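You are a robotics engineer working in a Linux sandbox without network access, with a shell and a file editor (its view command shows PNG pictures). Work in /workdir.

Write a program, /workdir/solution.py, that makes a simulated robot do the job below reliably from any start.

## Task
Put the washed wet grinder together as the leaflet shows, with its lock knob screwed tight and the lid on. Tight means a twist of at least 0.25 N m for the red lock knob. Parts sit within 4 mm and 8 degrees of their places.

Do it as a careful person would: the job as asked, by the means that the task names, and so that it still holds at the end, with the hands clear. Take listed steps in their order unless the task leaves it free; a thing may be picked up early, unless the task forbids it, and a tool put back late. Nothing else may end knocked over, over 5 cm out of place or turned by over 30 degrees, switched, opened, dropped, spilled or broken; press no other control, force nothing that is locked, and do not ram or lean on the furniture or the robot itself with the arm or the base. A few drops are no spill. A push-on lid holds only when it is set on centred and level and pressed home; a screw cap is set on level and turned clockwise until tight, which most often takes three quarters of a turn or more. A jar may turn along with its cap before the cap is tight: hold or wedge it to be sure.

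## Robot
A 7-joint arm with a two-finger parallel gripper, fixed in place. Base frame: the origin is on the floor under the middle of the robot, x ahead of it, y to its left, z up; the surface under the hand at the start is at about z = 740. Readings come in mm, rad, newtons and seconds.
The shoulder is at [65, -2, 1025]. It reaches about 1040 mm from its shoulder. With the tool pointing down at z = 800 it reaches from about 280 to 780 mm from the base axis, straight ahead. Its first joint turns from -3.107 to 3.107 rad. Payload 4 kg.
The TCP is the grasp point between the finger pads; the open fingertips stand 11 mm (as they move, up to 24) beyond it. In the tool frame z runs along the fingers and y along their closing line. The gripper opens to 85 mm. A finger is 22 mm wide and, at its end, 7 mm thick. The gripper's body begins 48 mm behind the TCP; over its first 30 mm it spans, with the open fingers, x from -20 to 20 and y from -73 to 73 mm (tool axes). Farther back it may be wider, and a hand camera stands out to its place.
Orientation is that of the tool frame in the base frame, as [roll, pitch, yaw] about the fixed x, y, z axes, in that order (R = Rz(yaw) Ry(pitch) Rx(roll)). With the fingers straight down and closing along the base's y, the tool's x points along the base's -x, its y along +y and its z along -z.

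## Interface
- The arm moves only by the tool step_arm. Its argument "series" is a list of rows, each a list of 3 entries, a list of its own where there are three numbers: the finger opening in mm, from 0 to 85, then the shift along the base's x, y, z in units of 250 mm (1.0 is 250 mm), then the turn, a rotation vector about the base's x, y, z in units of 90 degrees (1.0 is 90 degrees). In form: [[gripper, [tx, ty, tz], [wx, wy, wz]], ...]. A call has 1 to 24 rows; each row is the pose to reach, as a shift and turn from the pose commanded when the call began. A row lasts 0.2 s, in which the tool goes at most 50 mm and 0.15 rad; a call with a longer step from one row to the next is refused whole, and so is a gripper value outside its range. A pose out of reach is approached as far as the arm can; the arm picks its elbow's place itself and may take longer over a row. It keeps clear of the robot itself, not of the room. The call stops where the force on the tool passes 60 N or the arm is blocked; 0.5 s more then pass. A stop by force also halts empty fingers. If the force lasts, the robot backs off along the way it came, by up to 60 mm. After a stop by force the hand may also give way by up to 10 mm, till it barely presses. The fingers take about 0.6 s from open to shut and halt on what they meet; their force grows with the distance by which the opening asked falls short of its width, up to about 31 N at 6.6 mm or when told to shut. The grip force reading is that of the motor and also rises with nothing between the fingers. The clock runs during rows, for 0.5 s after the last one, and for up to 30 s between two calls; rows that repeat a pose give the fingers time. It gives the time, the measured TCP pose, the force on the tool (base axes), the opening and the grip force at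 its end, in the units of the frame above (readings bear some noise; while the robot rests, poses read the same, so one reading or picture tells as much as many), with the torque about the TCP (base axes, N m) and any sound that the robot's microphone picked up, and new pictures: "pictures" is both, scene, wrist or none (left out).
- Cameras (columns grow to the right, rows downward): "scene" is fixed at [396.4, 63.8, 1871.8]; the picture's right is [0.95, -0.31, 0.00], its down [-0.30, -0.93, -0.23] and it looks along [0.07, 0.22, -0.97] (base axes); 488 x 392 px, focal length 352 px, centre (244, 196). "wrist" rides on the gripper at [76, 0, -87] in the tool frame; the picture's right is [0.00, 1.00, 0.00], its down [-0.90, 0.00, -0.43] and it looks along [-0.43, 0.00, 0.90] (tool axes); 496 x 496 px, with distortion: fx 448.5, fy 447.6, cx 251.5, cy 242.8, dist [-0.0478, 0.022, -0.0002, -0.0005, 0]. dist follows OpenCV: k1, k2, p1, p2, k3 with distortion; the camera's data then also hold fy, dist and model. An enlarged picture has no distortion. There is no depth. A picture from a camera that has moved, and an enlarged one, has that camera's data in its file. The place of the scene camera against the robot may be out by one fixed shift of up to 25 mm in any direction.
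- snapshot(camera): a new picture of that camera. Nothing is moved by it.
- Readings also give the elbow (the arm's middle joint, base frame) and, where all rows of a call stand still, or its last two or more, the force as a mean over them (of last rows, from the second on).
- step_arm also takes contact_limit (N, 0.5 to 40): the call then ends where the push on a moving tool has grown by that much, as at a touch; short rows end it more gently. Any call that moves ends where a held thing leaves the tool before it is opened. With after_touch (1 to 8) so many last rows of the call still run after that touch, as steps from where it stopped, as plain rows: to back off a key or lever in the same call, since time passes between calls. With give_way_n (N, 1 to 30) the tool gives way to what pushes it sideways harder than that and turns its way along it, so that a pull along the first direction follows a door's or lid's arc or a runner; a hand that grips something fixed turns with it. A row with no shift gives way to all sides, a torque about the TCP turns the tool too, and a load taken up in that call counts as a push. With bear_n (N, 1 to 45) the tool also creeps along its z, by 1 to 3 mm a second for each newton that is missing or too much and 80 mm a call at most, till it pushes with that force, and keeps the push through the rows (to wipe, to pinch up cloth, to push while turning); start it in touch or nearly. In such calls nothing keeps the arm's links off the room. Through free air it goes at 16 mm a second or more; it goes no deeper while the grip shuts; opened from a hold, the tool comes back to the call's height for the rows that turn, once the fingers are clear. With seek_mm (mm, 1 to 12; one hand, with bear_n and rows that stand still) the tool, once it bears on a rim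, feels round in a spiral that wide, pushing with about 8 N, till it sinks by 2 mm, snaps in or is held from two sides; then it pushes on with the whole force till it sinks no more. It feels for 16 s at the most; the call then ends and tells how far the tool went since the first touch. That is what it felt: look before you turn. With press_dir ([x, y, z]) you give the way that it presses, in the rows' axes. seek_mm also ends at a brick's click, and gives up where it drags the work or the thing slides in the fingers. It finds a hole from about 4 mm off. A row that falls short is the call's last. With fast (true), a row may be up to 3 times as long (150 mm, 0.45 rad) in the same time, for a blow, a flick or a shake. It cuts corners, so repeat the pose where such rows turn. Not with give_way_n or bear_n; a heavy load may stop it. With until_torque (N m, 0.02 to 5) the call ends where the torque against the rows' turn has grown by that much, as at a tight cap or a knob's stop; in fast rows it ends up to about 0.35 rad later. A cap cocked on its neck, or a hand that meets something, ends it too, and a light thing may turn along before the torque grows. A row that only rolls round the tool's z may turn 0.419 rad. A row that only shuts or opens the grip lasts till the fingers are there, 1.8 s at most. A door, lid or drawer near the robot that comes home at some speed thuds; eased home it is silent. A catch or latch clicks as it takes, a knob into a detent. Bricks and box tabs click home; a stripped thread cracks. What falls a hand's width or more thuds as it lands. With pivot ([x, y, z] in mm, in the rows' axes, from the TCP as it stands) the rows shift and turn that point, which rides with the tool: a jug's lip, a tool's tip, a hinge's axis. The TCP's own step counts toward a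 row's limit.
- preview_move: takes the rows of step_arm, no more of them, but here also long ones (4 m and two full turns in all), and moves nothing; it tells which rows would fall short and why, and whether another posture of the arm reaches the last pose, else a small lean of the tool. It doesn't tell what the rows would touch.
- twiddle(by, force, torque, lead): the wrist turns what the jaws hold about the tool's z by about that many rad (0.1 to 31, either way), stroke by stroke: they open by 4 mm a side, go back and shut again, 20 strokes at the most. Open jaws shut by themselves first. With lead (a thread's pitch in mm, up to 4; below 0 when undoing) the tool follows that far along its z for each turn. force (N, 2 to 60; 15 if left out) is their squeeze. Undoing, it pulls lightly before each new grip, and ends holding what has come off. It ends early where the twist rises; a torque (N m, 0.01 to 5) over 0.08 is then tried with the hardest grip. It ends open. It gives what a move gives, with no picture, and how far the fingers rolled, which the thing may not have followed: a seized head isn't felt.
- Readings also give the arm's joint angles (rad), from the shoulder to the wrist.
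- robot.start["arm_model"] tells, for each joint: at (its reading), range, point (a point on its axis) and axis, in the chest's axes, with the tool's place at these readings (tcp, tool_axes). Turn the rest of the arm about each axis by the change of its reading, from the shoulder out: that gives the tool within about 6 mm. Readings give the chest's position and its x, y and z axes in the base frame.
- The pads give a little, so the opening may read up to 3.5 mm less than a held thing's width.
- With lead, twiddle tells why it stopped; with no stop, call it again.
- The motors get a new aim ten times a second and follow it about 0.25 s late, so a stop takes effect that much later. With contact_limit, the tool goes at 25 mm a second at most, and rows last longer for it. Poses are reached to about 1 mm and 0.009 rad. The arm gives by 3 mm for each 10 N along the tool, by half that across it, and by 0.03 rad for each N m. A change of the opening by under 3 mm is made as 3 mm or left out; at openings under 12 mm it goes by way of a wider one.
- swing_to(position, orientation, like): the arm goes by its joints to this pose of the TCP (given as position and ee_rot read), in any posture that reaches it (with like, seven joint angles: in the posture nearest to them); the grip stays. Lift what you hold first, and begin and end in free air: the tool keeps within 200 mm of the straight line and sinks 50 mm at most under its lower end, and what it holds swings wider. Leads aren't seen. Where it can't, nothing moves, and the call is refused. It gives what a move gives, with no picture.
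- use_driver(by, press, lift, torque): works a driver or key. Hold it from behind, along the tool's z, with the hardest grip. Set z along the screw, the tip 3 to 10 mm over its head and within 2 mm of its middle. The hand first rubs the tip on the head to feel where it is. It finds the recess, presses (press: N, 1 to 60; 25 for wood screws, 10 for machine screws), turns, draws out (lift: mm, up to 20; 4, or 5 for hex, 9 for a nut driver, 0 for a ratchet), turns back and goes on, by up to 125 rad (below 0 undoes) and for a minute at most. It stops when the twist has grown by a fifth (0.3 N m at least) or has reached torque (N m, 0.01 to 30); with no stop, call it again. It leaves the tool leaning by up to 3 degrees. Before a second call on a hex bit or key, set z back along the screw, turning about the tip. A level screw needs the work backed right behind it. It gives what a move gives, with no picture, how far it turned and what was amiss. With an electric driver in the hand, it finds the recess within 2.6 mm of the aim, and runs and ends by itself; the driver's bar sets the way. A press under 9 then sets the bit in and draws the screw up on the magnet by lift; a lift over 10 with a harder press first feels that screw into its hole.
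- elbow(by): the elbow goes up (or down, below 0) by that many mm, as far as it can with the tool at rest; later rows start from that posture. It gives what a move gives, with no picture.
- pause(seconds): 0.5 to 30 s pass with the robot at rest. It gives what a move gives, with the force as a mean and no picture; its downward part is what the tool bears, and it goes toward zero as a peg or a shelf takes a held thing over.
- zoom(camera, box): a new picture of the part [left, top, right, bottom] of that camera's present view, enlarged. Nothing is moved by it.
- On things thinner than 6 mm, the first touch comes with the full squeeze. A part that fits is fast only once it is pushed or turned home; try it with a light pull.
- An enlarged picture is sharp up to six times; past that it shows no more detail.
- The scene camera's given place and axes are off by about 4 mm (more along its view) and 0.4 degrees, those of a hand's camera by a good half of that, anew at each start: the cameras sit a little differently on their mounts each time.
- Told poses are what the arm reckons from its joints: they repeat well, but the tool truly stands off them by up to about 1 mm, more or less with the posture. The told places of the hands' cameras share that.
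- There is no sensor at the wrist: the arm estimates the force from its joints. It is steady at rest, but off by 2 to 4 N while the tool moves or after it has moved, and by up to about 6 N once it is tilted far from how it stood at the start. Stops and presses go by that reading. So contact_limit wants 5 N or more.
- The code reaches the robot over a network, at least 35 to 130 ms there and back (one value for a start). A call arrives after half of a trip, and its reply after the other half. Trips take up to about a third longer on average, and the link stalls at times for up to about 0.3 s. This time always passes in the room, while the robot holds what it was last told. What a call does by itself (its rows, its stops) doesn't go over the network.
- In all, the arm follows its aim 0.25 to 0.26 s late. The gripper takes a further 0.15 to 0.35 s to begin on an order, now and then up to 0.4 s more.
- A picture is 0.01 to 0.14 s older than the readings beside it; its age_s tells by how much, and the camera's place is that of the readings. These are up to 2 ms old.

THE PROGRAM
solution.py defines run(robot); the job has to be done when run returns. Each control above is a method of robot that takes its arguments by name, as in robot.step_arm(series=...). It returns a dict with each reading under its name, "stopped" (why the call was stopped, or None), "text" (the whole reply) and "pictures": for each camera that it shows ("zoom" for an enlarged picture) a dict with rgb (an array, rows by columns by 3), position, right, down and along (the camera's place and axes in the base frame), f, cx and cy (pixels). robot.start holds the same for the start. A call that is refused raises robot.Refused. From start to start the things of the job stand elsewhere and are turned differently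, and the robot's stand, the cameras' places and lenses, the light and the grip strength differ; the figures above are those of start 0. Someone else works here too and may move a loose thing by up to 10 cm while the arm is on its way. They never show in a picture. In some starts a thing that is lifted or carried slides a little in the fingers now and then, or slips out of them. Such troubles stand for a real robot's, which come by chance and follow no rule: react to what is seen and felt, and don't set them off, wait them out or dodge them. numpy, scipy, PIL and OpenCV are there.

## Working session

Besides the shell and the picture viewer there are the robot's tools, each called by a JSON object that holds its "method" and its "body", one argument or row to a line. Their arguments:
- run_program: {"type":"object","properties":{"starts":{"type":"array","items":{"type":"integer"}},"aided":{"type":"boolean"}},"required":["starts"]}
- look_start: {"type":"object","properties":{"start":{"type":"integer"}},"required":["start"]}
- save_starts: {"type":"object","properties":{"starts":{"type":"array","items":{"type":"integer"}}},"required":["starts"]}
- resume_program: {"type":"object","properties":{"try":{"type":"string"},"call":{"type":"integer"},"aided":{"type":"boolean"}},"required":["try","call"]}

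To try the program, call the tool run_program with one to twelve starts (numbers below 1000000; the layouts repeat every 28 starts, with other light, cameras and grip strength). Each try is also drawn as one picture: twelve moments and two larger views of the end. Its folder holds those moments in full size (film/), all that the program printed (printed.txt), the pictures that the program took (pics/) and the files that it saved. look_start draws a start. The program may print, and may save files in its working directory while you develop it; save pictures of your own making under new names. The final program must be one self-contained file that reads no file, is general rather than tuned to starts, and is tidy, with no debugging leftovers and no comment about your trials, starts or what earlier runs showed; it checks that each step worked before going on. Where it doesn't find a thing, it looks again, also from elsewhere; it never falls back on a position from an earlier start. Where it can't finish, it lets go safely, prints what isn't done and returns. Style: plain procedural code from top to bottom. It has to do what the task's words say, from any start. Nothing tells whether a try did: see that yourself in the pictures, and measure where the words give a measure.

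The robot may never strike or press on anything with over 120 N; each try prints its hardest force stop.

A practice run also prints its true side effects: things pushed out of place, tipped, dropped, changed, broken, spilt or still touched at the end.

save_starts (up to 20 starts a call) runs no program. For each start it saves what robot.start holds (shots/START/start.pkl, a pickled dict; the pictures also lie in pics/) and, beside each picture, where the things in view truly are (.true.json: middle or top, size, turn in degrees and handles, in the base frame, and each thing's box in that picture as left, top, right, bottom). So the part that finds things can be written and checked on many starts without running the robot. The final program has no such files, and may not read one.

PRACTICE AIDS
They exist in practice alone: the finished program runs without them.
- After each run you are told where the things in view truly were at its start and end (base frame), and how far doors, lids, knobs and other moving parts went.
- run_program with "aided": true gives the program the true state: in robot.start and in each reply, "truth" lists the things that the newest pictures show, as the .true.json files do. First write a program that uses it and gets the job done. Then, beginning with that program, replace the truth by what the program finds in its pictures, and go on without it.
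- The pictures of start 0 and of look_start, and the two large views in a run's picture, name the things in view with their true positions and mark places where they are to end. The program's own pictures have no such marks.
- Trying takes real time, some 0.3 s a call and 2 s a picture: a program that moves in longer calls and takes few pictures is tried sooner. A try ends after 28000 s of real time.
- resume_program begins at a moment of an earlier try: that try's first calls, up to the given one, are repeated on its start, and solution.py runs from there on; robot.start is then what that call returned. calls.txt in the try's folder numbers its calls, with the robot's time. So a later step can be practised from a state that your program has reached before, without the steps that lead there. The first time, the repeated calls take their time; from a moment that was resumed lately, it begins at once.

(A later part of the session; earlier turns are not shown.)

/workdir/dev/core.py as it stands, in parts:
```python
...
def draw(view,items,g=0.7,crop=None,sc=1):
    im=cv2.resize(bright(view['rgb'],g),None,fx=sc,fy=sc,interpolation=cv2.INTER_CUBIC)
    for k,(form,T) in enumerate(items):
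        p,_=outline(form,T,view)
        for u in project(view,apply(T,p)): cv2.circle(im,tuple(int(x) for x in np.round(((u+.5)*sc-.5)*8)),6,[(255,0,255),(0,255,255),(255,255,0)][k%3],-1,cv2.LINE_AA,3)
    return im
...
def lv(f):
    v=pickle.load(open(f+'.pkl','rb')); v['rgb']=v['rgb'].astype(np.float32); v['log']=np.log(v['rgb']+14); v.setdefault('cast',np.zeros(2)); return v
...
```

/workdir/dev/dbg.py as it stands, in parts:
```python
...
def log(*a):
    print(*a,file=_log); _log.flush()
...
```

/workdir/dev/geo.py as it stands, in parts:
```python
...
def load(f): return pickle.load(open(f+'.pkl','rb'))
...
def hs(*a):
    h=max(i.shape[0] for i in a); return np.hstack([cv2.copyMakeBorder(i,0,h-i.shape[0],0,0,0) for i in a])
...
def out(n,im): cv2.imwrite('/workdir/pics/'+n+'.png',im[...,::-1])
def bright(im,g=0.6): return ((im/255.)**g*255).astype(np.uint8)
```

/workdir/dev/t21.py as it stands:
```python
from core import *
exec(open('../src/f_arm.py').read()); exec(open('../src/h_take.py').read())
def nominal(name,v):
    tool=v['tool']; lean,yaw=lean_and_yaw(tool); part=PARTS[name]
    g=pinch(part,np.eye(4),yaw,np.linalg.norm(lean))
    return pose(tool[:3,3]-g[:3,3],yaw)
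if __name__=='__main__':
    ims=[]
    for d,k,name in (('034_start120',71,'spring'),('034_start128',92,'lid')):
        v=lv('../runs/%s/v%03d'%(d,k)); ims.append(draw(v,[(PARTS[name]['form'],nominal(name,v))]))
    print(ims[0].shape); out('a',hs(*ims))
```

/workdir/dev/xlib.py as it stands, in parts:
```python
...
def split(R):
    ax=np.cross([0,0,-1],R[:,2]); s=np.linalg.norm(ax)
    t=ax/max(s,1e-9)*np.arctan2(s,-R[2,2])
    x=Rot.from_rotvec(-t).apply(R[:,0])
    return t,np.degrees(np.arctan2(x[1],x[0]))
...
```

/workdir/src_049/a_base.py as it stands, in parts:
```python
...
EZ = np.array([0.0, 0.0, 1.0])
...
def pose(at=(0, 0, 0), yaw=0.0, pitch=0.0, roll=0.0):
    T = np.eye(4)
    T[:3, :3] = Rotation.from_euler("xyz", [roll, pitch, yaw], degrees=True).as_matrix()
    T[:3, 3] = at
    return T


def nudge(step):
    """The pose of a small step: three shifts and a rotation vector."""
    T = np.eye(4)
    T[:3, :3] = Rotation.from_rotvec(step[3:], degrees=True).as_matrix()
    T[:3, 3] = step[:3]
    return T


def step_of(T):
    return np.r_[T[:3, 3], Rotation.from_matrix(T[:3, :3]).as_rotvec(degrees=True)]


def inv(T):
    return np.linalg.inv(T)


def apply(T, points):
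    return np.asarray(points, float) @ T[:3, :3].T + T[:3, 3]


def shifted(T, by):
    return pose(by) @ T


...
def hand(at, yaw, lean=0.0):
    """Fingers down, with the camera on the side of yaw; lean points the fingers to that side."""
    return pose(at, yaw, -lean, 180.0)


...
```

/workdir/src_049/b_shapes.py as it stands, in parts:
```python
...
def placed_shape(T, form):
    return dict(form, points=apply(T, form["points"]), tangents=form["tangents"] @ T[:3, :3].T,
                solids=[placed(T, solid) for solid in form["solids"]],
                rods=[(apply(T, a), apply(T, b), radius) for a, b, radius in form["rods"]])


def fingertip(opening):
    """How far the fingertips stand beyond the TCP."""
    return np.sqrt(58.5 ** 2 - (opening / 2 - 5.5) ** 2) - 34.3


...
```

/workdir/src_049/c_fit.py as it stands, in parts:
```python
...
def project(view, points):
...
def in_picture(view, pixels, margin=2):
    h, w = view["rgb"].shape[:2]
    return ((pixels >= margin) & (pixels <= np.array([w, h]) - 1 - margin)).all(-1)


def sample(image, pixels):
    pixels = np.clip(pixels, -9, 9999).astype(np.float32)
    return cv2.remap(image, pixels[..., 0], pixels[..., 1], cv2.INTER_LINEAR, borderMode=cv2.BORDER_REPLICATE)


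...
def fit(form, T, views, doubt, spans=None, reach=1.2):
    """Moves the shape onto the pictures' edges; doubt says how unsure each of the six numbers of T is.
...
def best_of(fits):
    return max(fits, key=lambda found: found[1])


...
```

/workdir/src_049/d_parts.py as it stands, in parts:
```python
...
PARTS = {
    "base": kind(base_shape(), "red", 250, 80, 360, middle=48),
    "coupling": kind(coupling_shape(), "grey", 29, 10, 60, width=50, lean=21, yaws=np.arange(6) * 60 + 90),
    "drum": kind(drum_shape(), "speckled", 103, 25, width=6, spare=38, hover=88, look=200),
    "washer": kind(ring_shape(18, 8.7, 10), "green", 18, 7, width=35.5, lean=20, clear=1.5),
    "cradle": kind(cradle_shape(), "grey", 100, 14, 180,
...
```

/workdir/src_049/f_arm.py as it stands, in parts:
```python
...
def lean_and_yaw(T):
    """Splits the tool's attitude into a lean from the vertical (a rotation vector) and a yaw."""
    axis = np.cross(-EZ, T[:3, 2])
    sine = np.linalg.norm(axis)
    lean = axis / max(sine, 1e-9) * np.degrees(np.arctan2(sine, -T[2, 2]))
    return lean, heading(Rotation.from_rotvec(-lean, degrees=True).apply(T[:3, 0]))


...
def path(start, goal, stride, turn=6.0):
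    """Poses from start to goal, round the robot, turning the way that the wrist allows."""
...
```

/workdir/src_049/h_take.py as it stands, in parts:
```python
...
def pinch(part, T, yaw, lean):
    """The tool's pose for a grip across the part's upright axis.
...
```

```bash
cd /workdir && awk '/== wiper/{f=1} f' runs/050_start304/log.txt | cut -c1-190; sed -n 1,20p src/c_fit.py; sed -n 58,192p src/c_fit.py; cat runs/049_start304/pics/270_zoom.json | tr -d ' \n' | cut -c1-600; echo; sed -n '232,250p' runs/049_start304/calls.txt | tr '\n' ';'
```

```text
== wiper 357.8
  cand wiper [594.4  28.7 781.5] 43 1.78 -0.53
  cand wiper [643.4 -22.3 782.4] 44 1.77 -0.02
  cand wiper [643.4 -22.3 782.4] 44 1.72 -0.02
  fit 47 [642.7 -22.2 782. ] yaw 43.0 tilt 0.0 share 0.78 moved [-0.4  0.5 -0.1 -0.  -0.  -0.7]
 shut t387 [648.6, -16.6, 814.8] F [-1.0, 0.1, -0.6] g 7.9 36.4 j3/7 [-18.  34.]   
  held 48 0.87 0.91 [ 0.  -0.1  0.7  0.2  0.1 -0.6]
  ERR wiper [-0.2  0.4 -0.8] tilt 0.2/0
  fit 49 [369.6 466.  884.5] yaw -44.4 tilt 0.2 share 0.73 moved [ 0.8  0.6 -0.  -0.1  0.  -0.1]
  CAUGHT 922 [0 0] [-0.5 -0. ] z 909.4 [0.3, 1.3, 2.3]
 low 896.8 t417 [415.4, 512.1, 929.8] F [0.9, -0.5, -1.7] g 7.9 35.9 j3/7 [-19. -17.] stopped in row 13: the force on the tool changed by as much as was asked; the commanded pose now lies on
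  fit 51 [410.8 507.2 897.3] yaw 44.6 tilt 0.7 share 0.35 moved [-0.1 -0.6 -0.6  0.6 -0.2 -1. ]
  fit 51 [408.9 505.2 896.8] yaw 45.2 tilt 0.7 share 0.37 moved [-2.9 -0.6 -1.1  0.3  0.4 -0.4]
CHECK wiper share 0.35 [-0.1 -0.6 -0.6  0.6 -0.2 -1. ] colour 0.80
  off [ 0.3 -0.6 -0.6] 0.7
  off [ 0.3 -0.6 -0.6] 0.7
  FEEL -0.7 [0.4, -1.0, 8.4]
TRUE wiper ([607.0, 41.0, 777.0], -46.0, 0) ([420.0, 519.0, 891.0], -44.0, 4)
== wiper 434.8
  cand wiper [593.8  28.3 782. ] 44 1.67 -0.01
  cand wiper [593.8  28.3 781.9] 44 1.63 -0.01
  cand wiper [593.8  28.3 781.8] 44 1.51 -0.01
  fit 54 [594.5  28.1 782.4] yaw 43.6 tilt 0.0 share 0.73 moved [ 0.3 -0.6  0.1  0.  -0.  -0.2]
 shut t465 [600.4, 32.9, 815.9] F [0.6, -0.9, -0.3] g 7.9 35.8 j3/7 [  17. -128.]   
  held 55 0.61 0.83 [-5.8 -0.6  9.2 -0.1  0.1 -0.1]
SLID
  ERR wiper [-5.4 -0.4  8.7] tilt 0.4/0
  fit 56 [368.1 464.4 884.5] yaw -44.0 tilt 0.3 share 0.77 moved [-0.  -2.2  0.   0.2  0.1  0.3]
  CAUGHT 922 [0 0] [-0.3 -0.7] z 926.1 [1.4, 0.3, -2.0]
 low 901.4 t493 [326.1, 419.5, 944.0] F [-0.5, 0.3, 0.8] g 7.9 35.9 j3/7 [-24. -23.] stopped in row 8: the force on the tool changed by as much as was asked; the commanded pose now lies on t
  fit 58 [326.9 422.1 898.4] yaw -135.0 tilt 2.4 share 0.47 moved [ 0.6 -0.3  0.6  0.   2.3 -1. ]
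  fit 58 [326.8 422.3 899.6] yaw -134.4 tilt 4.8 share 0.46 moved [ 0.5 -0.5  1.7  0.3  4.7 -0.3]
CHECK wiper share 0.47 [ 0.6 -0.3  0.6  0.   2.3 -1. ] colour 0.91
  off [-0.9 -0.6  0.5] 2.4
  off [-0.9 -0.6  0.5] 2.4
  FEEL -0.3 [2.4, -0.6, 1.7]
TRUE wiper ([316.0, 412.0, 892.0], 136.0, 4) ([421.0, 519.0, 892.0], -44.0, 4)
# ---------------------------------------------------------------- fitting shapes to pictures

def make_view(picture, correction=None, opening=None):
    """A picture with its camera's pose; for the wrist camera also the pose of the tool."""
    camera = np.eye(4)
    axes = np.stack([picture[k] for k in ("right", "down", "along")], 1)
    camera[:3, :3] = Rotation.from_matrix(axes).as_matrix()
    camera[:3, 3] = picture["position"]
    rgb = picture["rgb"].astype(np.float32)
    view = dict(camera=camera, rgb=rgb, log=np.log(rgb + 14), hiders=[], cast=np.zeros(2),
                focal=np.array([picture["f"], picture.get("fy", picture["f"])]),
                centre=np.array([picture["cx"], picture["cy"]]) - 0.5,
                dist=picture.get("dist", np.zeros(5)))
    if correction is not None:
        view["tool"] = camera @ inv(CAMERA_IN_TOOL)
        view["camera"] = camera @ correction
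        view["hiders"] = [placed(view["tool"], s) for s in finger_solids(opening)]
    return view




def outline(form, T, view):
    """The shape's edge points that the view shows, with their tangents, in the shape's frame."""
    eye = apply(inv(T), view["camera"][:3, 3])
    points, tangents = [form["points"]], [form["tangents"]]
    for a, b, radius in form["rods"]:
        length = np.linalg.norm(b - a)
        axis = (b - a) / length
        out = eye - a - axis * ((eye - a) @ axis)
        far = np.linalg.norm(out)
        if far > 1.3 * radius:
            c = radius / far
            n = max(2, int(length / form["gap"]))
            line = a + np.outer((np.arange(n) + 0.5) / n, b - a)
            for side in (-1, 1):
                points.append(line + radius / far * (c * out + side * np.sqrt(1 - c * c) * np.cross(axis, out)))
                tangents.append(np.tile(axis, (n, 1)))
    points, tangents = np.vstack(points), np.vstack(tangents)
    world = apply(T, points)
    seen = in_picture(view, project(view, world), 4) & ~hidden(points, eye, form["solids"])
    seen &= ~hidden(world, view["camera"][:3, 3], view["hiders"])
    return points[seen], tangents[seen]


def edge_profiles(form, T, view, reach, blur):
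    """For each visible edge point: how strong an edge the picture has at each distance across it."""
    points, tangents = outline(form, T, view)
    if len(points) < 6:
        return None
    world = apply(T, points)
    pixels = project(view, world)
    along = project(view, apply(T, points + 0.1 * tangents)) - pixels
    along /= np.linalg.norm(along, axis=1)[:, None] + 1e-12
    across = along[:, ::-1] * [-1, 1]
    pixel = np.median(apply(inv(view["camera"]), world)[:, 2]) / view["focal"][0]
    blur = max(0.9, blur / pixel)
    grain = int(form["grain"] / pixel + 3 * blur) if form["grain"] else 0
    n = int(reach / pixel + 3 * blur + 2) + grain
    offsets = np.arange(-n, n + 1.0)
    line = pixels[:, None] + offsets[None, :, None] * across[:, None]
    spread = max(1.5, min(5.0, 0.5 * form["gap"] / pixel))
    profile = np.mean([sample(view["log"], line + s * spread * along[:, None]) for s in np.linspace(-1, 1, 5)], 0)
    x = np.arange(-int(3 * blur), int(3 * blur) + 1)
    kernel = x * np.exp(-0.5 * (x / blur) ** 2)
    contrast = np.linalg.norm(cv2.filter2D(profile, -1, (kernel / kernel[x > 0].sum())[None]), axis=2)
    contrast *= in_picture(view, line, 1)
    if grain:
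        # An edge with more edges close by on both sides is only texture.
        side = (np.arange(-grain, grain + 1) > 2.5 * blur).astype(np.uint8)[None]
        beside = np.minimum(cv2.dilate(contrast, side), cv2.dilate(contrast, side[:, ::-1].copy()))
        contrast = np.clip(contrast - beside, 0, contrast)
    rates = [((project(view, apply(T @ nudge(0.01 * e), points)) - pixels) * across).sum(1) for e in np.eye(6)]
    return dict(contrast=contrast, offsets=offsets * pixel, rates=np.stack(rates, 1) * pixel / 0.01, pixel=pixel)


def nearest_edges(found, reach):
    """The distance to the most likely edge at each point, and a weight between 0 and 1."""
    c, offsets = found["contrast"], found["offsets"]
    peak = (c[:, 1:-1] >= c[:, :-2]) & (c[:, 1:-1] > c[:, 2:])
    strength = c[:, 1:-1] ** 2 / (c[:, 1:-1] ** 2 + 0.1 ** 2) * peak
    liking = (strength + 0.4 * np.minimum(c[:, 1:-1], 1) * peak) * np.exp(-0.5 * (offsets[1:-1] / reach) ** 2)
    rows, k = np.arange(len(c)), liking.argmax(1)
    a, b, d = c[rows, k], c[rows, k + 1], c[rows, k + 2]
    fine = np.clip(0.5 * (a - d) / np.minimum(a - 2 * b + d, -1e-9), -0.5, 0.5)
    return offsets[k + 1] + fine * found["pixel"], strength[rows, k]


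def best_step(form, T, views, spans):
    """Tries a grid of steps within the spans and gives the one that lays the most points on edges."""
    found = [edge_profiles(form, T, v, 1, 0.1) for v in views]
    if not any(found):
        return np.zeros(6)
    travel = np.asarray(spans) * np.sqrt(np.mean(np.vstack([f["rates"] for f in found if f]) ** 2, 0))
    coarse = 0.3
    while np.prod(2 * np.ceil(travel / coarse) + 1) > 6000:
        coarse *= 1.15
    axes = [np.linspace(-s, s, 2 * int(np.ceil(t / coarse)) + 1) for s, t in zip(spans, travel)]
    steps = np.stack(np.meshgrid(*axes), -1).reshape(-1, 6)
    total = np.zeros(len(steps))
    for view in views:
        f = edge_profiles(form, T, view, 1.6 * np.linalg.norm(travel), 0.4 * coarse)
        if f:
            strength = f["contrast"] / (f["contrast"] + 0.15)
            k = np.round((steps @ f["rates"].T - f["offsets"][0]) / f["pixel"]).astype(int)
            total += strength[np.arange(len(strength)), np.clip(k, 0, strength.shape[1] - 1)].sum(1)
    return steps[np.argmax(total)]


def fit(form, T, views, doubt, spans=None, reach=1.2):
    """Moves the shape onto the pictures' edges; doubt says how unsure each of the six numbers of T is.

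    Gives the pose and the share of the shape's visible edge that the pictures bear out.
    """
    start, share = T, 0.0
    if spans is not None:
        T = T @ nudge(best_step(form, T, views, spans))
    stiffness = np.diag(1 / np.maximum(doubt, 1e-3) ** 2)
    for width in reach * np.array([1, 0.7, 0.5, 0.35, 0.25, 0.25]):
        rates, errors, weights, widths = [], [], [], []
        for view in views:
            f = edge_profiles(form, T, view, 2.5 * width, 0.2 * width)
            if f:
                near = max(width, 1.2 * f["pixel"])
                error, weight = nearest_edges(f, near)
                rates.append(f["rates"])
                errors.append(error)
                weights.append(weight)
                widths.append(np.full(len(error), near))
        if not rates:
            return T, 0.0
        rates, errors, weights, widths = np.vstack(rates), *map(np.concatenate, (errors, weights, widths))
        step, gone = np.zeros(6), step_of(inv(start) @ T)
        for _ in range(4):
            agree = weights / (1 + ((errors - rates @ step) / (0.7 * widths)) ** 2) ** 2
            weighted = rates.T * agree / (1.5 * widths) ** 2
            step = np.linalg.solve(weighted @ rates + stiffness, weighted @ errors - stiffness @ gone)
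        T = T @ nudge(step)
        share = np.mean(weights * (np.abs(errors - rates @ step) < 1.2 * widths))
    return T, share


def best_of(fits):
    return max(fits, key=lambda found: found[1])


def calibrate(views, opening):
    """The correction to the wrist camera's told place that puts the fingers where they are seen, with its share."""
    tool, views = views[0]["tool"], [dict(view, hiders=[]) for view in views]
    fingers = finger_shape(opening)
    seen, share = best_of(fit(fingers, tool, views, [5, 5, 5, 0.1, 0.1, 0.1], [span, span, span, 0, 0, 0], 0.8)
                          for span in (5, 8, 11, 14))
    return inv(CAMERA_IN_TOOL) @ inv(seen) @ tool @ CAMERA_IN_TOOL, share


{"position":[372.0,451.0,1081.2],"right":[0.7264,-0.6872,-0.0026],"down":[-0.6618,-0.7005,0.2674],"along":[-0.1856,-0.1925,-0.9635],"f":1030.8,"cx":312.7,"cy":258.9,"age_s":0.017}

232 468.1 s step_arm;233 468.2 s zoom;234 469.0 s step_arm;235 470.5 s step_arm;236 471.3 s step_arm;237 473.1 s step_arm;238 474.0 s step_arm;239 474.8 s step_arm;240 476.9 s step_arm;241 477.7 s step_arm;242 478.5 s step_arm;243 480.4 s step_arm;244 481.3 s step_arm;245 482.2 s step_arm;246 484.4 s step_arm;247 485.2 s step_arm;248 486.1 s step_arm;249 487.9 s step_arm;250 488.7 s step_arm;
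```

```bash
cd /workdir/dev && cat > t_w2.py <<'E'
from core import *
import re
rows=[]
for d in sorted(glob.glob('../runs/0[2345]*_start*')):
    if not os.path.exists(d+'/log.txt'): continue
    L=open(d+'/log.txt').read().split('\n')
    for i,l in enumerate(L):
        m=re.match(r'\s+held (\d+) (\S+) (\S+) \[(.*?)\]',l)
        if not m: continue
        e=[x for x in L[i+1:i+3] if x.startswith('  ERR')]
        if not e: continue
        k=re.match(r'\s+ERR (\w+) \[(.*?)\] tilt (\S+)',e[0])
        if not k: continue
        mv=np.array(m[4].split(),float); er=np.array(k[2].split(),float)
        used=L[i+1].startswith('SLID')
        true=mv[:3]*used-er
        rows.append((d[8:],int(m[1]),k[1],m[2],m[3],mv,er,true,used,k[3]))
import collections
print(collections.Counter(r[2] for r in rows))
for r in rows:
    if np.hypot(r[7][0],r[7][2])>3.5 or np.hypot(r[6][0],r[6][2])>3: print(r[0],r[1],r[2],r[3],r[4],'mv',r[5][[0,2,4]],'err',r[6][[0,2]],'true',r[7][[0,2]],r[9])
E
python3 t_w2.py; cat > t_w3.py <<'E'
from core import *
v=lv('../runs/050_start304/v055'); f=PARTS['wiper']['form']
def held(second):
    T=np.eye(4); part=PARTS['wiper']
    R=hand((0,0,0),180*second,0); g=shifted(R,9*EZ-apply(R,(8 if second else -8,0,fingertip(8)))); return inv(g)
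H=held(1); form=placed_shape(H,f); tool=v['tool']
A,s=fit(form,tool,[v],[1.5,1,1,.4,.4,1.5],[2.5,1.5,0,0,0,0]); print(step_of(inv(tool)@A),s)
B,s=fit(form,tool@pose((-6,0,9)),[v],[6,1,6,.4,.4,1.5],[1.5,0,1.5,0,0,0]); print(step_of(inv(tool)@B),s)
ims=[draw(v,it,sc=3)[560:1340,590:930] for it in ([],[(form,A)],[(form,B)])]
out('a',hs(*ims))
E
python3 t_w3.py
```

```text
Counter({'stone': 96, 'wiper': 90, 'coupling': 47, 'washer': 46, 'cradle': 46, 'spring': 43, 'sleeve': 41, 'collar': 38, 'knob': 38, 'lid': 38})
034_start120 71 spring 0.79 0.88 mv [  0.5   3.3 -22.2] err [-6.8  2.8] true [7.3 0.5] 22.2/1
034_start121 41 stone 0.59 0.67 mv [-6.4  0.9  4.3] err [-15.1   1.8] true [ 8.7 -0.9] 4.3/1
034_start121 42 stone 0.61 0.64 mv [-3.7  4.9 -3.6] err [-19.9   4.8] true [16.2  0.1] 3.9/5
034_start122 79 spring 0.62 0.72 mv [ 5.8  1.6 -0.4] err [ 3.6 28.3] true [  2.2 -26.7] 0.3/51
034_start123 58 wiper 0.82 0.90 mv [ 4.1 -2.3 -2.1] err [ 3.5 -3.2] true [0.6 0.9] 2.3/0
034_start123 60 wiper 0.81 0.73 mv [-5.6  1.9  4.1] err [ 3.4 -3.1] true [-3.4  3.1] 0.6/3
034_start124 11 coupling 0.85 0.93 mv [-1.3  2.4 -1.3] err [-2.3  2. ] true [ 2.3 -2. ] 1.5/0
034_start125 70 spring 0.82 0.89 mv [ 1.8  1.4 -8.8] err [2.4 2.7] true [-0.6 -1.3] 8.8/0
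034_start126 55 wiper 0.74 0.91 mv [ 4.8  0.5 -7.7] err [ 0.8 -0.9] true [4.  1.4] 7.6/0
034_start126 70 spring 0.85 0.90 mv [-0.2  3.1 -9.7] err [-3.9  3.1] true [3.7 0. ] 9.9/0
034_start127 48 wiper 0.67 0.86 mv [ 1.7 -3.2 -0.7] err [ 0.7 -4. ] true [-0.7  4. ] 1.0/0
034_start127 70 spring 0.84 0.91 mv [ 6.7 -6.5 -7. ] err [ 4.2 -6.6] true [2.5 0.1] 7.1/0
034_start128 92 lid 0.90 0.99 mv [ 1.   1.2 -6.6] err [-4.3 -1.8] true [5.3 3. ] 6.7/0
034_start129 70 spring 0.88 0.94 mv [1.4 2.  4. ] err [2.2 2.8] true [-2.2 -2.8] 4.0/0
034_start129 79 spring 0.74 0.79 mv [-1.5 -2.1 21.9] err [ 4.2 14.4] true [ -5.7 -16.5] 22.0/50
034_start129 98 lid 0.47 0.68 mv [  6.9   4.4 -10.4] err [-0.4 -4.9] true [7.3 9.3] 10.3/0
038_start129 63 wiper 0.74 0.85 mv [-3.3  7.7 -0. ] err [-1.9  1.7] true [-1.4  6. ] 0.6/7
038_start129 69 wiper 0.55 0.76 mv [-1.8 -9.  -0. ] err [-3.2  2. ] true [  1.4 -11. ] 0.3/7
039_start113 75 spring 0.56 0.64 mv [ 13.8 -14.4   0. ] err [13.6 -6.1] true [ 0.2 -8.3] 0.2/0
039_start137 36 stone 0.34 0.75 mv [-0.6  7.4  7.5] err [-0.   0.5] true [-0.6  6.9] 7.2/9
039_start138 36 stone 0.45 0.75 mv [0.3 5.  0.7] err [-0.9 -0.7] true [1.2 5.7] 0.8/5
039_start138 37 stone 0.26 0.71 mv [-2.2 11.3 27.6] err [-0.9 -0. ] true [-1.3 11.3] 27.9/29
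039_start138 49 stone 0.38 0.75 mv [0.4 4.5 0.8] err [0.3 0.2] true [0.1 4.3] 0.6/4
039_start138 63 wiper 0.69 0.83 mv [-0.4  4.8  0. ] err [-3.   1.4] true [2.6 3.4] 0.2/5
039_start138 97 lid 0.46 0.90 mv [0.1 7.2 0. ] err [ 0.1 -0.3] true [0.  7.5] 0.2/2
039_start141 55 wiper 0.77 0.87 mv [-0.4  5.2  0. ] err [-1.3 -3.3] true [1.3 3.3] 0.3/6
040_start138 45 stone 0.43 0.73 mv [ 0.2  5.1 -0.1] err [ 0.5 -0.8] true [-0.3  5.9] 0.2/5
040_start148 97 lid 0.51 0.93 mv [-0.3  7.2 -0.1] err [ 1.8 -0.8] true [-2.1  8. ] 0.3/1
045_start200 11 coupling 0.89 0.94 mv [-0.4  1.6 -2.3] err [-2.1  2.2] true [ 2.1 -2.2] 2.2/0
048_start138 12 coupling 0.90 0.96 mv [-0.3  1.7 -4. ] err [-2.7  1.9] true [ 2.4 -0.2] 4.0/0
048_start200 30 cradle 0.55 0.58 mv [ 3.4 -6.6 -7. ] err [ 1.5 -7.2] true [1.9 0.6] 6.9/3
050_start304 55 wiper 0.61 0.83 mv [-5.8  9.2  0.1] err [-5.4  8.7] true [-0.4  0.5] 0.4/0
[-0.65  0.09  0.22 -0.04  0.02  0.69] 0.71562827
[-7.11 -0.65 10.85 -0.16  0.07  0.07] 0.76538867
```

View /workdir/pics/a.png

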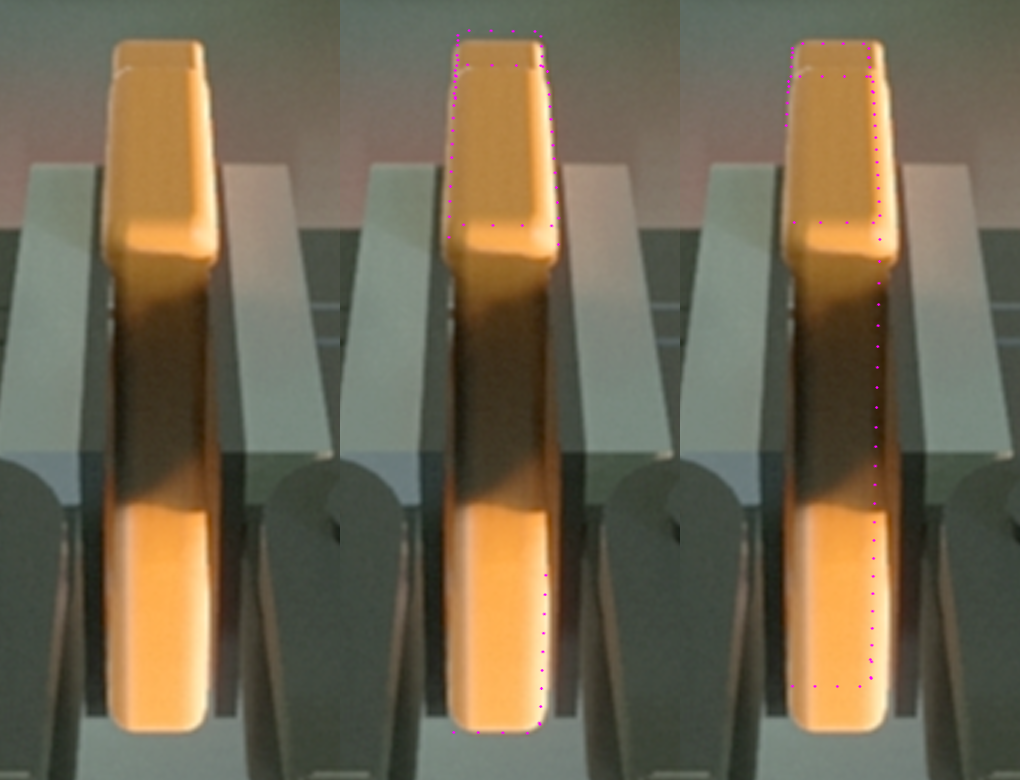

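```bash
cd /workdir/dev && grep -l "held" *.py | xargs ls -t | head -8; nproc; grep -n "def fingertip" -A4 ../src/*.py; grep -n "def finger_solids" -A16 ../src/b_shapes.py;  grep -n "def hidden" -A11 ../src/c_fit.py; grep -n "def placed_shape" -A6 ../src/b_shapes.py; grep -n "^def shape" -A18 ../src/b_shapes.py; sed -n 1,26p ../src/e_find.py; sed -n 94,110p ../src/e_find.py
```

```text
t_w3.py
t_w2.py
e47.py
t43.py
t42.py
t22.py
e42.py
t32.py
2
../src/b_shapes.py:67:def fingertip(opening):
../src/b_shapes.py-68-    """How far the fingertips stand beyond the TCP."""
../src/b_shapes.py-69-    return np.sqrt(58.5 ** 2 - (opening / 2 - 5.5) ** 2) - 34.3
../src/b_shapes.py-70-
../src/b_shapes.py-71-
72:def finger_solids(opening):
73-    h, tip = opening / 2, fingertip(opening)
74-    solids = [block(-21, 21, -75, 75, -100, -47)]
75-    for side in (pose(), pose(yaw=180)):
76-        solids += [placed(side, block(-12, 12, h - 0.6, h + 7.5, tip - 38.5, tip + 0.6)),
77-                   placed(side, block(-9, 9, h, h + 14, tip - 40, tip - 5)),
78-                   placed(side, block(-16, 16, h, h + 33, -60, tip - 36))]
79-    return solids
80-
81-
82-def finger_shape(opening):
83-    tip = fingertip(opening)
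84-    lines = []
85-    for side in (-1, 1):
86-        y = side * (opening / 2 + np.array([0, 1.55, 6.55]))
87-        lines += [[(11, v, tip - 36), (11, v, tip - 6)] for v in y]
88-        lines += [[(11, y[0], tip - 37.5), (11, y[2], tip - 37.5)],
47:def hidden(points, eye, solids):
48-    """Which of the points a solid hides from the eye."""
49-    out = np.zeros(len(points), bool)
50-    for solid in solids:
51-        room = solid[:, 3] - 0.12 - points @ solid[:, :3].T
52-        rate = (eye - points) @ solid[:, :3].T
53-        t = room / np.where(np.abs(rate) < 1e-9, 1e-9, rate)
54-        enter = np.maximum(np.where(rate < -1e-9, t, 0).max(1), 0)
55-        leave = np.minimum(np.where(rate >= -1e-9, t, 1).min(1), 1)
56-        out |= leave > enter
57-    return out
58-
61:def placed_shape(T, form):
62-    return dict(form, points=apply(T, form["points"]), tangents=form["tangents"] @ T[:3, :3].T,
63-                solids=[placed(T, solid) for solid in form["solids"]],
64-                rods=[(apply(T, a), apply(T, b), radius) for a, b, radius in form["rods"]])
65-
66-
67-def fingertip(opening):
46:def shape(lines, solids=(), rods=(), gap=1.5, grain=0.0):
47-    """Points along the sharp edges, solids that may hide them, rods (end, end, radius), and the size of any grain."""
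48-    points, tangents = [], []
49-    for line in map(np.asarray, lines):
50-        way = np.r_[0, np.cumsum(np.linalg.norm(np.diff(line, axis=0), axis=1))]
51-        n = max(2, int(way[-1] / gap))
52-        s = (np.arange(n) + 0.5) * way[-1] / n
53-        at = lambda s: np.stack([np.interp(s, way, c) for c in line.T], 1)
54-        along = at(s + gap / 3) - at(s - gap / 3)
55-        points.append(at(s))
56-        tangents.append(along / np.linalg.norm(along, axis=1)[:, None])
57-    return dict(points=np.vstack(points), tangents=np.vstack(tangents),
58-                solids=list(solids), rods=list(rods), gap=gap, grain=grain)
59-
60-
61-def placed_shape(T, form):
62-    return dict(form, points=apply(T, form["points"]), tangents=form["tangents"] @ T[:3, :3].T,
63-                solids=[placed(T, solid) for solid in form["solids"]],
64-                rods=[(apply(T, a), apply(T, b), radius) for a, b, radius in form["rods"]])
# ---------------------------------------------------------------- finding parts by colour and outline

def hues(view):
    return view["log"][..., ::2] - view["log"][..., 1:2]


def colour_cast(views):
    """How the camera tints its pictures, judged by the blue trays."""
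    hue = np.vstack([hues(view)[::4, ::4].reshape(-1, 2) for view in views])
    blue = hue[hue[:, 1] - hue[:, 0] > 0.35]
    return np.clip(1.2 * (np.median(blue, 0) - TRAY_HUE), -0.25, 0.25) if len(blue) > 1000 else np.zeros(2)


def colour_map(view, colour):
    """How well each pixel agrees with the colour, from 0 to 1."""
    if "colours" not in view:
        hue, green = hues(view) - view["cast"], view["log"][..., 1]
        odds = np.exp(-np.stack([((hue - h) ** 2).sum(2) for h in HUES.values()]) / (2 * 0.14 ** 2)) + 1e-30
        maps = dict(zip(HUES, (odds / odds.sum(0)).astype(np.float32)))
        grain = cv2.GaussianBlur(np.abs(green - cv2.GaussianBlur(green, (0, 0), 3)), (0, 0), 1)
        maps["speckled"] = (maps["grey"] + maps["sheen"]) * np.clip(cv2.medianBlur(grain, 5) / 0.05 - 0.4, 0, 1)
        maps["orange"] = maps["orange"] + maps["sheen"]
        view["colours"] = maps
    return view["colours"][colour]


def share_round(views, colour, T, radius):
    """The colour's share of the ground round a place."""
    grid = square(T[:3, 3] * [1, 1, 0] + TRAY * EZ, 12, radius / 12)
    seen = np.sum([from_above(view, colour, grid) for view in views], axis=(0, 2, 3))
    return seen[0] / (seen[1] + 1)


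def colour_share(part, T, views):
    """The share of the part's colour in the patch that it covers at this pose."""
    cell, middle = part["radius"] / 20, T[:3, 3] + part["level"] * EZ
    sums = np.zeros(2)
    for view in views:
        patch = silhouette(part, yaw_of(T), view["camera"][:3, 3] - middle, 24, cell)[0]
        sums += (np.array(from_above(view, part["colour"], square(middle, 24, cell))) * patch).sum((1, 2))
    return sums[0] / (sums[1] + 1)
```

```bash
cd /workdir/dev && cat t43.py | cut -c1-220; cat t42.py | head -30 | cut -c1-220; sed -n 51,59p ../src/e_find.py
```

```text
from t42 import *
def job(j):
    d,name,k=j
    v=lv(d+'/v%03d'%k); tool=v['tool']; T=nominal(name,v)
    lean,yaw=lean_and_yaw(tool)
    if name=='wiper' and any(x[0]==d and x[2]<k for x in W): T=pose(tool[:3,3]-pinch(dict(PARTS[name],ahead=8),np.eye(4),yaw,0)[:3,3],yaw+180)
    if name in('coupling','cradle'): T=T@pose(yaw=90)
    H=inv(tool)@T; f=placed_shape(H,PARTS[name]['form']); c=apply(H,(17,0,-5) if name=='wiper' else MID[name]*EZ)
    A,a=best_of(fit(f,tool@pose((x,0,z)),[v],[6,1,6,.4,.4,1.5],[1.5,0,1.5,0,0,0]) for x in range(-9,10,3) for z in range(-9,10,3) if np.hypot(x,z)<11)
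    if np.abs(step_of(inv(tool)@A)).max()<3.3 and not (name=='stone' and d.endswith('0')): return
    r=[fit(f,A@pose(c,0,p)@pose(-c),[v],[6,1,6,.4,.1,1.5],[3,0,3,0,0,0]) for p in range(-12,13,3)]
    B,b=best_of(fit(f,A@pose(c,0,p)@pose(-c),[v],[6,1,6,.7,6,1.5],[3,0,3,0,1.5,0]) for p in range(-12,13,3))
    return '%s %s %s | %.2f %s'%(name,d[-3:],' '.join('%.2f'%x[1] for x in r),b,np.r_[(apply(inv(tool)@B,c)-c)[[0,2]],step_of(inv(tool)@B)[3:]])
if __name__=='__main__':
    for r in Pool(8).map(job,held_jobs(['stone','wiper','cradle','lid','spring'])):
        if r: print(r)
from t22 import *
import time
MID=dict(coupling=7.4,washer=5,cradle=17,stone=0,sleeve=10,spring=10.7,collar=4.5,knob=12.5,lid=39)
W=held_jobs(['wiper'])
def job(j):
    d,name,k=j
    v=lv(d+'/v%03d'%k); tool=v['tool']; T=nominal(name,v); L=open(d+'/log.txt').read().split('\n')
    lean,yaw=lean_and_yaw(tool)
    if name=='wiper' and any(x[0]==d and x[2]<k for x in W): T=pose(tool[:3,3]-pinch(dict(PARTS[name],ahead=8),np.eye(4),yaw,0)[:3,3],yaw+180)
    if name in('coupling','cradle'): T=T@pose(yaw=90)
    H=inv(tool)@T; f=placed_shape(H,PARTS[name]['form']); c=apply(H,(17,0,-5) if name=='wiper' else MID[name]*EZ)
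    true=None
    for i,l in enumerate(L):
        if l.startswith('  held %d '%k):
            n=[float(x) for x in re.findall(r'-?\d+\.?\d*',l)]; e=[x for x in L[i+1:i+3] if 'ERR' in x]
            if e:
                e=[float(x) for x in re.findall(r'-?\d+\.?\d*',e[0])]
                true=np.r_[(apply(nudge(np.array(n[3:])) if n[2]>n[1]+PARTS[name]['sure']-.005 else np.eye(4),c)-e[:3]-c)[[0,2]],e[4]]
    r=[fit(f,tool,[v],[1.5,1,1,.4,.4,1.5],[2.5,1.5,0,0,0,0]),best_of(fit(f,tool@pose((-.7*z,0,z)),[v],[6,1,6,.4,.4,1.5],[12,0,3,0,0,0]) for z in (-8,-4,0,4,8))]
    t=time.process_time()
    r.append(best_of(fit(f,tool@pose((x,0,z)),[v],[6,1,6,.4,.4,1.5],[1.5,0,1.5,0,0,0]) for x in range(-9,10,3) for z in range(-9,10,3) if np.hypot(x,z)<11))
    return name,d[-12:],[x[1] for x in r],[(apply(inv(tool)@x[0],c)-c)[[0,2]] for x in r],true,time.process_time()-t
if __name__=='__main__':
    R=Pool(8).map(job,held_jobs([n for n in PARTS if n not in('drum','base')])); pickle.dump(R,open('/tmp/R.pkl','wb'))
    print(len(R),np.mean([x[5] for x in R]))
    for name,d,s,st,true,_ in sorted(R,key=lambda x:x[0]):
        sure=PARTS[name]['sure']; o=st[1] if s[1]>s[0]+sure else st[0]; n=st[2] if s[2]>s[0]+sure else st[0]
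        if np.abs(o-n).max()>1.5 or np.abs(n).max()>3.5 or true is not None and np.abs(true[:2]).max()>3.5: print(name,d[:3],d[-3:],'%.2f %.2f %.2f'%tuple(s),o,n,'' if true is None else 'true %s'%true)
def silhouette(part, yaw, eye, cells, cell):
    """The part's patch on its level as seen from the eye (given from the patch's middle), and a rim round it."""
    points = square(np.zeros(3), cells, cell).reshape(-1, 3)
    own = pose(part["level"] * EZ, -yaw)
    patch = hidden(apply(own, points + (points - eye) * 90 / eye[2]), apply(own, eye), part["form"]["solids"])
    patch = patch.reshape(2 * cells + 1, -1).astype(np.float32)
    return patch, cv2.dilate(patch, cv2.getStructuringElement(cv2.MORPH_ELLIPSE, (7, 7))) - patch
```

```bash
cd /workdir/dev && grep -n "def held_jobs" -A14 t22.py | cut -c1-200; grep -n "def nominal" -A10 t22.py | cut -c1-200; head -5 t22.py | cut -c1-200
```

```text
5:def held_jobs(names):
6-    jobs=[]
7-    for d in sorted(glob.glob('../runs/03[5-9]_start*')):
8-        L=open(d+'/log.txt').read().split('\n'); step=None; shut=False
9-        for i,l in enumerate(L):
10-            if l.startswith('=='): step=l.split()[1]; shut=False; first=True
11-            if l.startswith(' shut'): shut=first; first=False
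12-            if l.startswith(' low'): shut=False
13-            if shut and step in names and (l.startswith('  held') or l.startswith('  fit') and L[i+1].startswith('  fit') and l.split()[1]==L[i+1].split()[1]):
14-                jobs.append((d,step,int(l.split()[1]))); shut=False
15-    return jobs
16-def lid(r,z1,z2): return shape([circle(r,z1),circle(r,z2)],[cylinder(r-.2,z2,z1)],[(z2*EZ,z1*EZ,18.)])
17-def spring(ro,ri,z1,z0):
18-    wall = [placed(pose(yaw=yaw), block(6.4, 8.7, -2.4, 2.4, 0, z1-.2)) for yaw in range(0, 360, 30)]
19-    return shape([circle(ro, z1), circle(ri, z1), circle(ro+.2,z0)], wall, [(2 * EZ, 20 * EZ, 9.0)], 1.0)
from t21 import *
import re
from multiprocessing import Pool
np.set_printoptions(precision=1)
def held_jobs(names):
```

```bash
cd /workdir/dev && grep -n "def nominal" -A8 t21.py | cut -c1-200; head -4 t21.py | cut -c1-200; cat > t50.py <<'E'
from core import *
import re,time
from multiprocessing import Pool
cv2.setNumThreads(1)
np.set_printoptions(precision=1)
_n=[0]
def log(*a): pass
for _f in ('f_arm','h_take'): exec(open('../src/%s.py'%_f).read())
MID=dict(coupling=7.4,washer=5,cradle=17,stone=0,sleeve=10,spring=10.7,collar=4.5,knob=12.5,lid=39)
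num=lambda s:[float(x) for x in re.findall(r'-?\d+\.?\d*',s)]
def jobs():
    J=[]
    for d in sorted(glob.glob('../runs/0[3-9]*_start*')):
        if int(d[8:11])<35 or not os.path.exists(d+'/log.txt'): continue
        L=open(d+'/log.txt').read().split('\n'); step=None; shut=False; prev=None; first=False
        for i,l in enumerate(L):
            if l.startswith('=='): prev,step=step,l.split()[1]; shut=False; first=True
            if l.startswith(' shut'): shut=first; first=False; zs=num(l)[3]
            if l.startswith(' low'): shut=False
            if shut and l.startswith('  held'):
                shut=False; k=int(l.split()[1]); n=num(l); true=None
                if not os.path.exists(d+'/v%03d.pkl'%k): continue
                e=[x for x in L[i+1:i+3] if 'ERR' in x]
                J.append((d,step,k,prev==step,zs,n,num(e[0]) if e else None))
    return J
def setup(j):
    d,name,k,second,zs,n,e=j; v=lv(d+'/v%03d'%k); tool=v['tool']; part=PARTS[name]
    lean,yaw=lean_and_yaw(tool); lean=np.linalg.norm(lean)
    if name=='stone': H=pose((0,0,zs-784),0,0,180)
    elif name=='wiper' and second: H=inv(pinch(dict(part,ahead=8),np.eye(4),180,0))
    else: H=inv(pinch(part,np.eye(4),0,lean))@pose(yaw=90*(name in('coupling','cradle')))
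    c=apply(H,(17,0,-5) if name=='wiper' else MID[name]*EZ); true=None
    if e: true=np.r_[(apply(nudge(np.array(n[3:])) if n[2]>n[1]+part['sure']-.005 else np.eye(4),c)-e[:3]-c)[[0,2]],e[4]]
    return v,tool,part,H,c,true
def old(v,tool,part,H):
    form,views=placed_shape(H,part['form']),[v]
    found, share = fit(form, tool, views, [1.5, 1, 1, 0.4, 0.4, 1.5], [2.5, 1.5, 0, 0, 0, 0])
    slips = [(x, 0, z) for x in range(-9, 10, 3) for z in range(-9, 10, 3) if np.hypot(x, z) < 11]
    moved, moved_share = best_of(fit(form, tool @ pose(slip), views, [6, 1, 6, 0.4, 0.4, 1.5], [1.5, 0, 1.5, 0, 0, 0]) for slip in slips)
    for swing in (0, -10, 10, -20, 20) * part["swings"]:
        swung, swung_share = fit(form, tool @ pose(pitch=swing), views, [6, 1, 6, 0.7, 6, 1.5], [9, 0, 9, 0, 5, 0])
        swung_share -= 0.004 * abs(step_of(inv(tool) @ swung)[4])
        moved, moved_share = best_of([(moved, moved_share), (swung, swung_share)])
    return [(inv(tool)@found,share),(inv(tool)@moved,moved_share)]
def new(v,tool,part,H):
    P=pose((fingertip(part['width'])-8)*EZ); pads=tool@P
    form,views=placed_shape(inv(P)@H,part['form']),[v]
    R=[fit(form, pads, views, [1.5, 1, 1, 0.4, 0.4, 1.5], [2.5, 1.5, 0, 0, 0, 0])]
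    for drop in range(-9,13,3):
        for swing in (range(-28,29,7) if part['swings'] else (0,)):
            s=part['swings']
            R.append(fit(form,pads@pose(drop*EZ,0,swing),views,[1.5,1,4,.5,3 if s else .4,1.5],[2.5,0,1.5,0,3.5*s,0]))
    return [(inv(tool)@T@inv(P),s,step_of(inv(pads)@T)) for T,s in R]
def job(j):
    v,tool,part,H,c,true=setup(j); t=time.process_time(); o=old(v,tool,part,H); t1=time.process_time(); n=new(v,tool,part,H)
    return j,c,true,o,n,t1-t,time.process_time()-t1,H
if __name__=='__main__':
    J=jobs(); print(len(J),flush=True)
    R=Pool(2).map(job,J,4); pickle.dump(R,open('/tmp/R50.pkl','wb')); print(np.mean([r[5:7] for r in R],0))
E
OMP_NUM_THREADS=1 OPENBLAS_NUM_THREADS=1 python3 t50.py
```

```text
3:def nominal(name,v):
4-    tool=v['tool']; lean,yaw=lean_and_yaw(tool); part=PARTS[name]
5-    g=pinch(part,np.eye(4),yaw,np.linalg.norm(lean))
6-    return pose(tool[:3,3]-g[:3,3],yaw)
7-if __name__=='__main__':
8-    ims=[]
9-    for d,k,name in (('034_start120',71,'spring'),('034_start128',92,'lid')):
10-        v=lv('../runs/%s/v%03d'%(d,k)); ims.append(draw(v,[(PARTS[name]['form'],nominal(name,v))]))
11-    print(ims[0].shape); out('a',hs(*ims))
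from core import *
exec(open('../src/f_arm.py').read()); exec(open('../src/h_take.py').read())
def nominal(name,v):
    tool=v['tool']; lean,yaw=lean_and_yaw(tool); part=PARTS[name]
392
[1.2 1.4]
```

```bash
cd /workdir/dev && cat > t51.py <<'E'
from t50 import *
import sys
R=pickle.load(open('/tmp/R50.pkl','rb'))
px,pz,pp=map(float,sys.argv[1:4])
def pick(n,sure):
    T,s,_=n[0]
    M,m=max(((T,s-px*abs(st[0])-pz*abs(st[2])-pp*abs(st[4])) for T,s,st in n[1:]),key=lambda x:x[1])
    return (M,m) if m>s+sure else (T,s)
d=lambda T,c: np.r_[(apply(T,c)-c)[[0,2]],step_of(T)[4]]
for j,c,true,o,n,_,_,H in sorted(R,key=lambda r:r[0][1]):
    sure=PARTS[j[1]]['sure']; O=o[1] if o[1][1]>o[0][1]+sure else o[0]; N=pick(n,sure)
    a,b=d(O[0],c),d(N[0],c)
    if np.abs(a).max()>3.6 or np.abs(b).max()>3.6 or true is not None and np.abs(true[:2]).max()>3.6:
        print(j[1][:6],j[0][8:11],j[0][-3:],int(j[3]),'%.2f|%.2f'%(o[0][1],O[1]),a,'%.2f'%N[1],b,'' if true is None else 'true %s'%true)
E
python3 t51.py 0.02 0 0.004
```

```text
coupli 039 135 0 0.90|0.95 [-0.8  1.4 -3.2] 0.95 [-0.9  1.5 -3.7] true [ 0.7 -0.   0. ]
coupli 048 138 0 0.90|0.96 [-1.4  1.6 -3.9] 0.94 [-1.1  1.3 -2.5] true [ 1.  -0.2  0. ]
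cradle 038 122 0 0.54|0.76 [-0.7  3.5 -3.8] 0.76 [-0.7  3.5 -3.9] true [0.2 3.9 4. ]
cradle 038 129 0 0.56|0.75 [ 0.4  2.6 -4.3] 0.80 [ 0.2  3.2 -3.8] true [-0.3  3.2  4. ]
cradle 048 200 0 0.57|0.72 [-0.8  2.2 -4.1] 0.71 [-0.9  2.4 -3.8] true [-0.2  2.8  3. ]
lid 038 129 0 0.50|0.77 [-3.8 -1.1  0. ] 0.62 [-1.  -3.6 -0. ] true [-2.1 -1.1  3. ]
lid 039 138 0 0.64|0.93 [-0.1  7.4  0. ] 0.95 [0.  7.3 0.1] true [0.  7.5 2. ]
spring 039 113 0 0.58|0.78 [-1.9 -8.3 -0.1] 0.72 [-1.2 -9.1 -0.1] true [ 0.2 -8.3  0. ]
stone 039 137 0 0.31|0.75 [0.8 7.6 7.5] 0.74 [0.8 7.6 7.5] true [0.5 6.8 9. ]
stone 039 138 0 0.46|0.76 [0.6 4.8 0.8] 0.75 [0.6 4.8 1. ] true [1.3 5.7 5. ]
stone 039 138 1 0.35|0.75 [0.6 4.3 0.8] 0.74 [0.6 4.4 0.8] true [0.2 4.3 4. ]
stone 040 113 1 0.53|0.82 [0.  2.  3.6] 0.82 [-0.   2.   3.5] true [0.6 2.5 5. ]
stone 040 138 1 0.36|0.73 [ 0.7  4.4 -0.1] 0.71 [ 0.6  4.4 -0.4] true [-0.3  5.9  5. ]
wiper 038 120 1 0.68|0.84 [ 2.8 -5.  -0.4] 0.71 [ 0.3  0.1 -0.1] true [-0.1  0.3  0. ]
wiper 038 127 0 0.69|0.69 [-0.9  0.1  0. ] 0.82 [ 0.8 -5.3 -0.7] true [ 0.7 -0.2  0. ]
wiper 039 138 1 0.67|0.84 [0.3 4.8 0. ] 0.82 [0.3 4.8 0.3] true [2.6 3.4 5. ]
wiper 039 141 1 0.77|0.77 [0.6 0.  0. ] 0.88 [-0.1  5.4  0.4] true [1.3 3.3 6. ]
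wiper 040 146 1 0.68|0.84 [-0.9 -0.6 -8.8] 0.82 [-1.3  0.  -7.1] true [-0.5  0.5  0. ]
wiper 040 149 1 0.63|0.79 [ 2.2 -4.3 -0. ] 0.84 [ 0.8 -2.3 -0.2] true [ 0.  -0.1  1. ]
wiper 050 304 1 0.72|0.84 [ -1.4  -0.5 -10.4] 0.72 [-0.6  0.2  0. ] true [-0.3  0.5  0. ]
```

```bash
cd /workdir/dev && cat > t52.py <<'E'
from t50 import *
J=[j for j in jobs() if j[1]=='wiper']
def strip(j):
    v,tool,part,H,c,true=setup(j)
    eye=apply(inv(tool),v['camera'][:3,3])
    ang=np.radians(np.arange(5,60,0.05)); y=np.linspace(-3,3,14)
    A,Y=np.meshgrid(ang,y,indexing='ij')
    P=np.stack([eye[0]-135*np.sin(A),Y,eye[2]+135*np.cos(A)],-1)
    u=project(v,apply(tool,P))
    return sample(v['rgb'],u)*in_picture(v,u)[...,None]
if __name__=='__main__':
    ims=[[cv2.copyMakeBorder(strip(j),0,0,0,2,0) for j in J if j[3]==s] for s in (0,1)]
    print([ (j[0][-3:]) for j in J if j[3]==0]); print([ (j[0][-3:]) for j in J if j[3]==1])
    out('a',bright(hs(*ims[0],*ims[1]),0.7)[80:1050])
E
python3 t52.py
```

```text
['120', '122', '127', '128', '129', '130', '131', '132', '133', '134', '113', '135', '136', '137', '138', '139', '140', '141', '142', '143', '144', '145', '113', '136', '138', '146', '148', '149', '147', '150', 't26', '304']
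['120', '122', '127', '128', '129', '130', '131', '132', '133', '134', '113', '135', '136', '137', '138', '139', '140', '141', '142', '143', '144', '145', '113', '136', '138', '146', '148', '149', '147', '150', 't26', '304']
```

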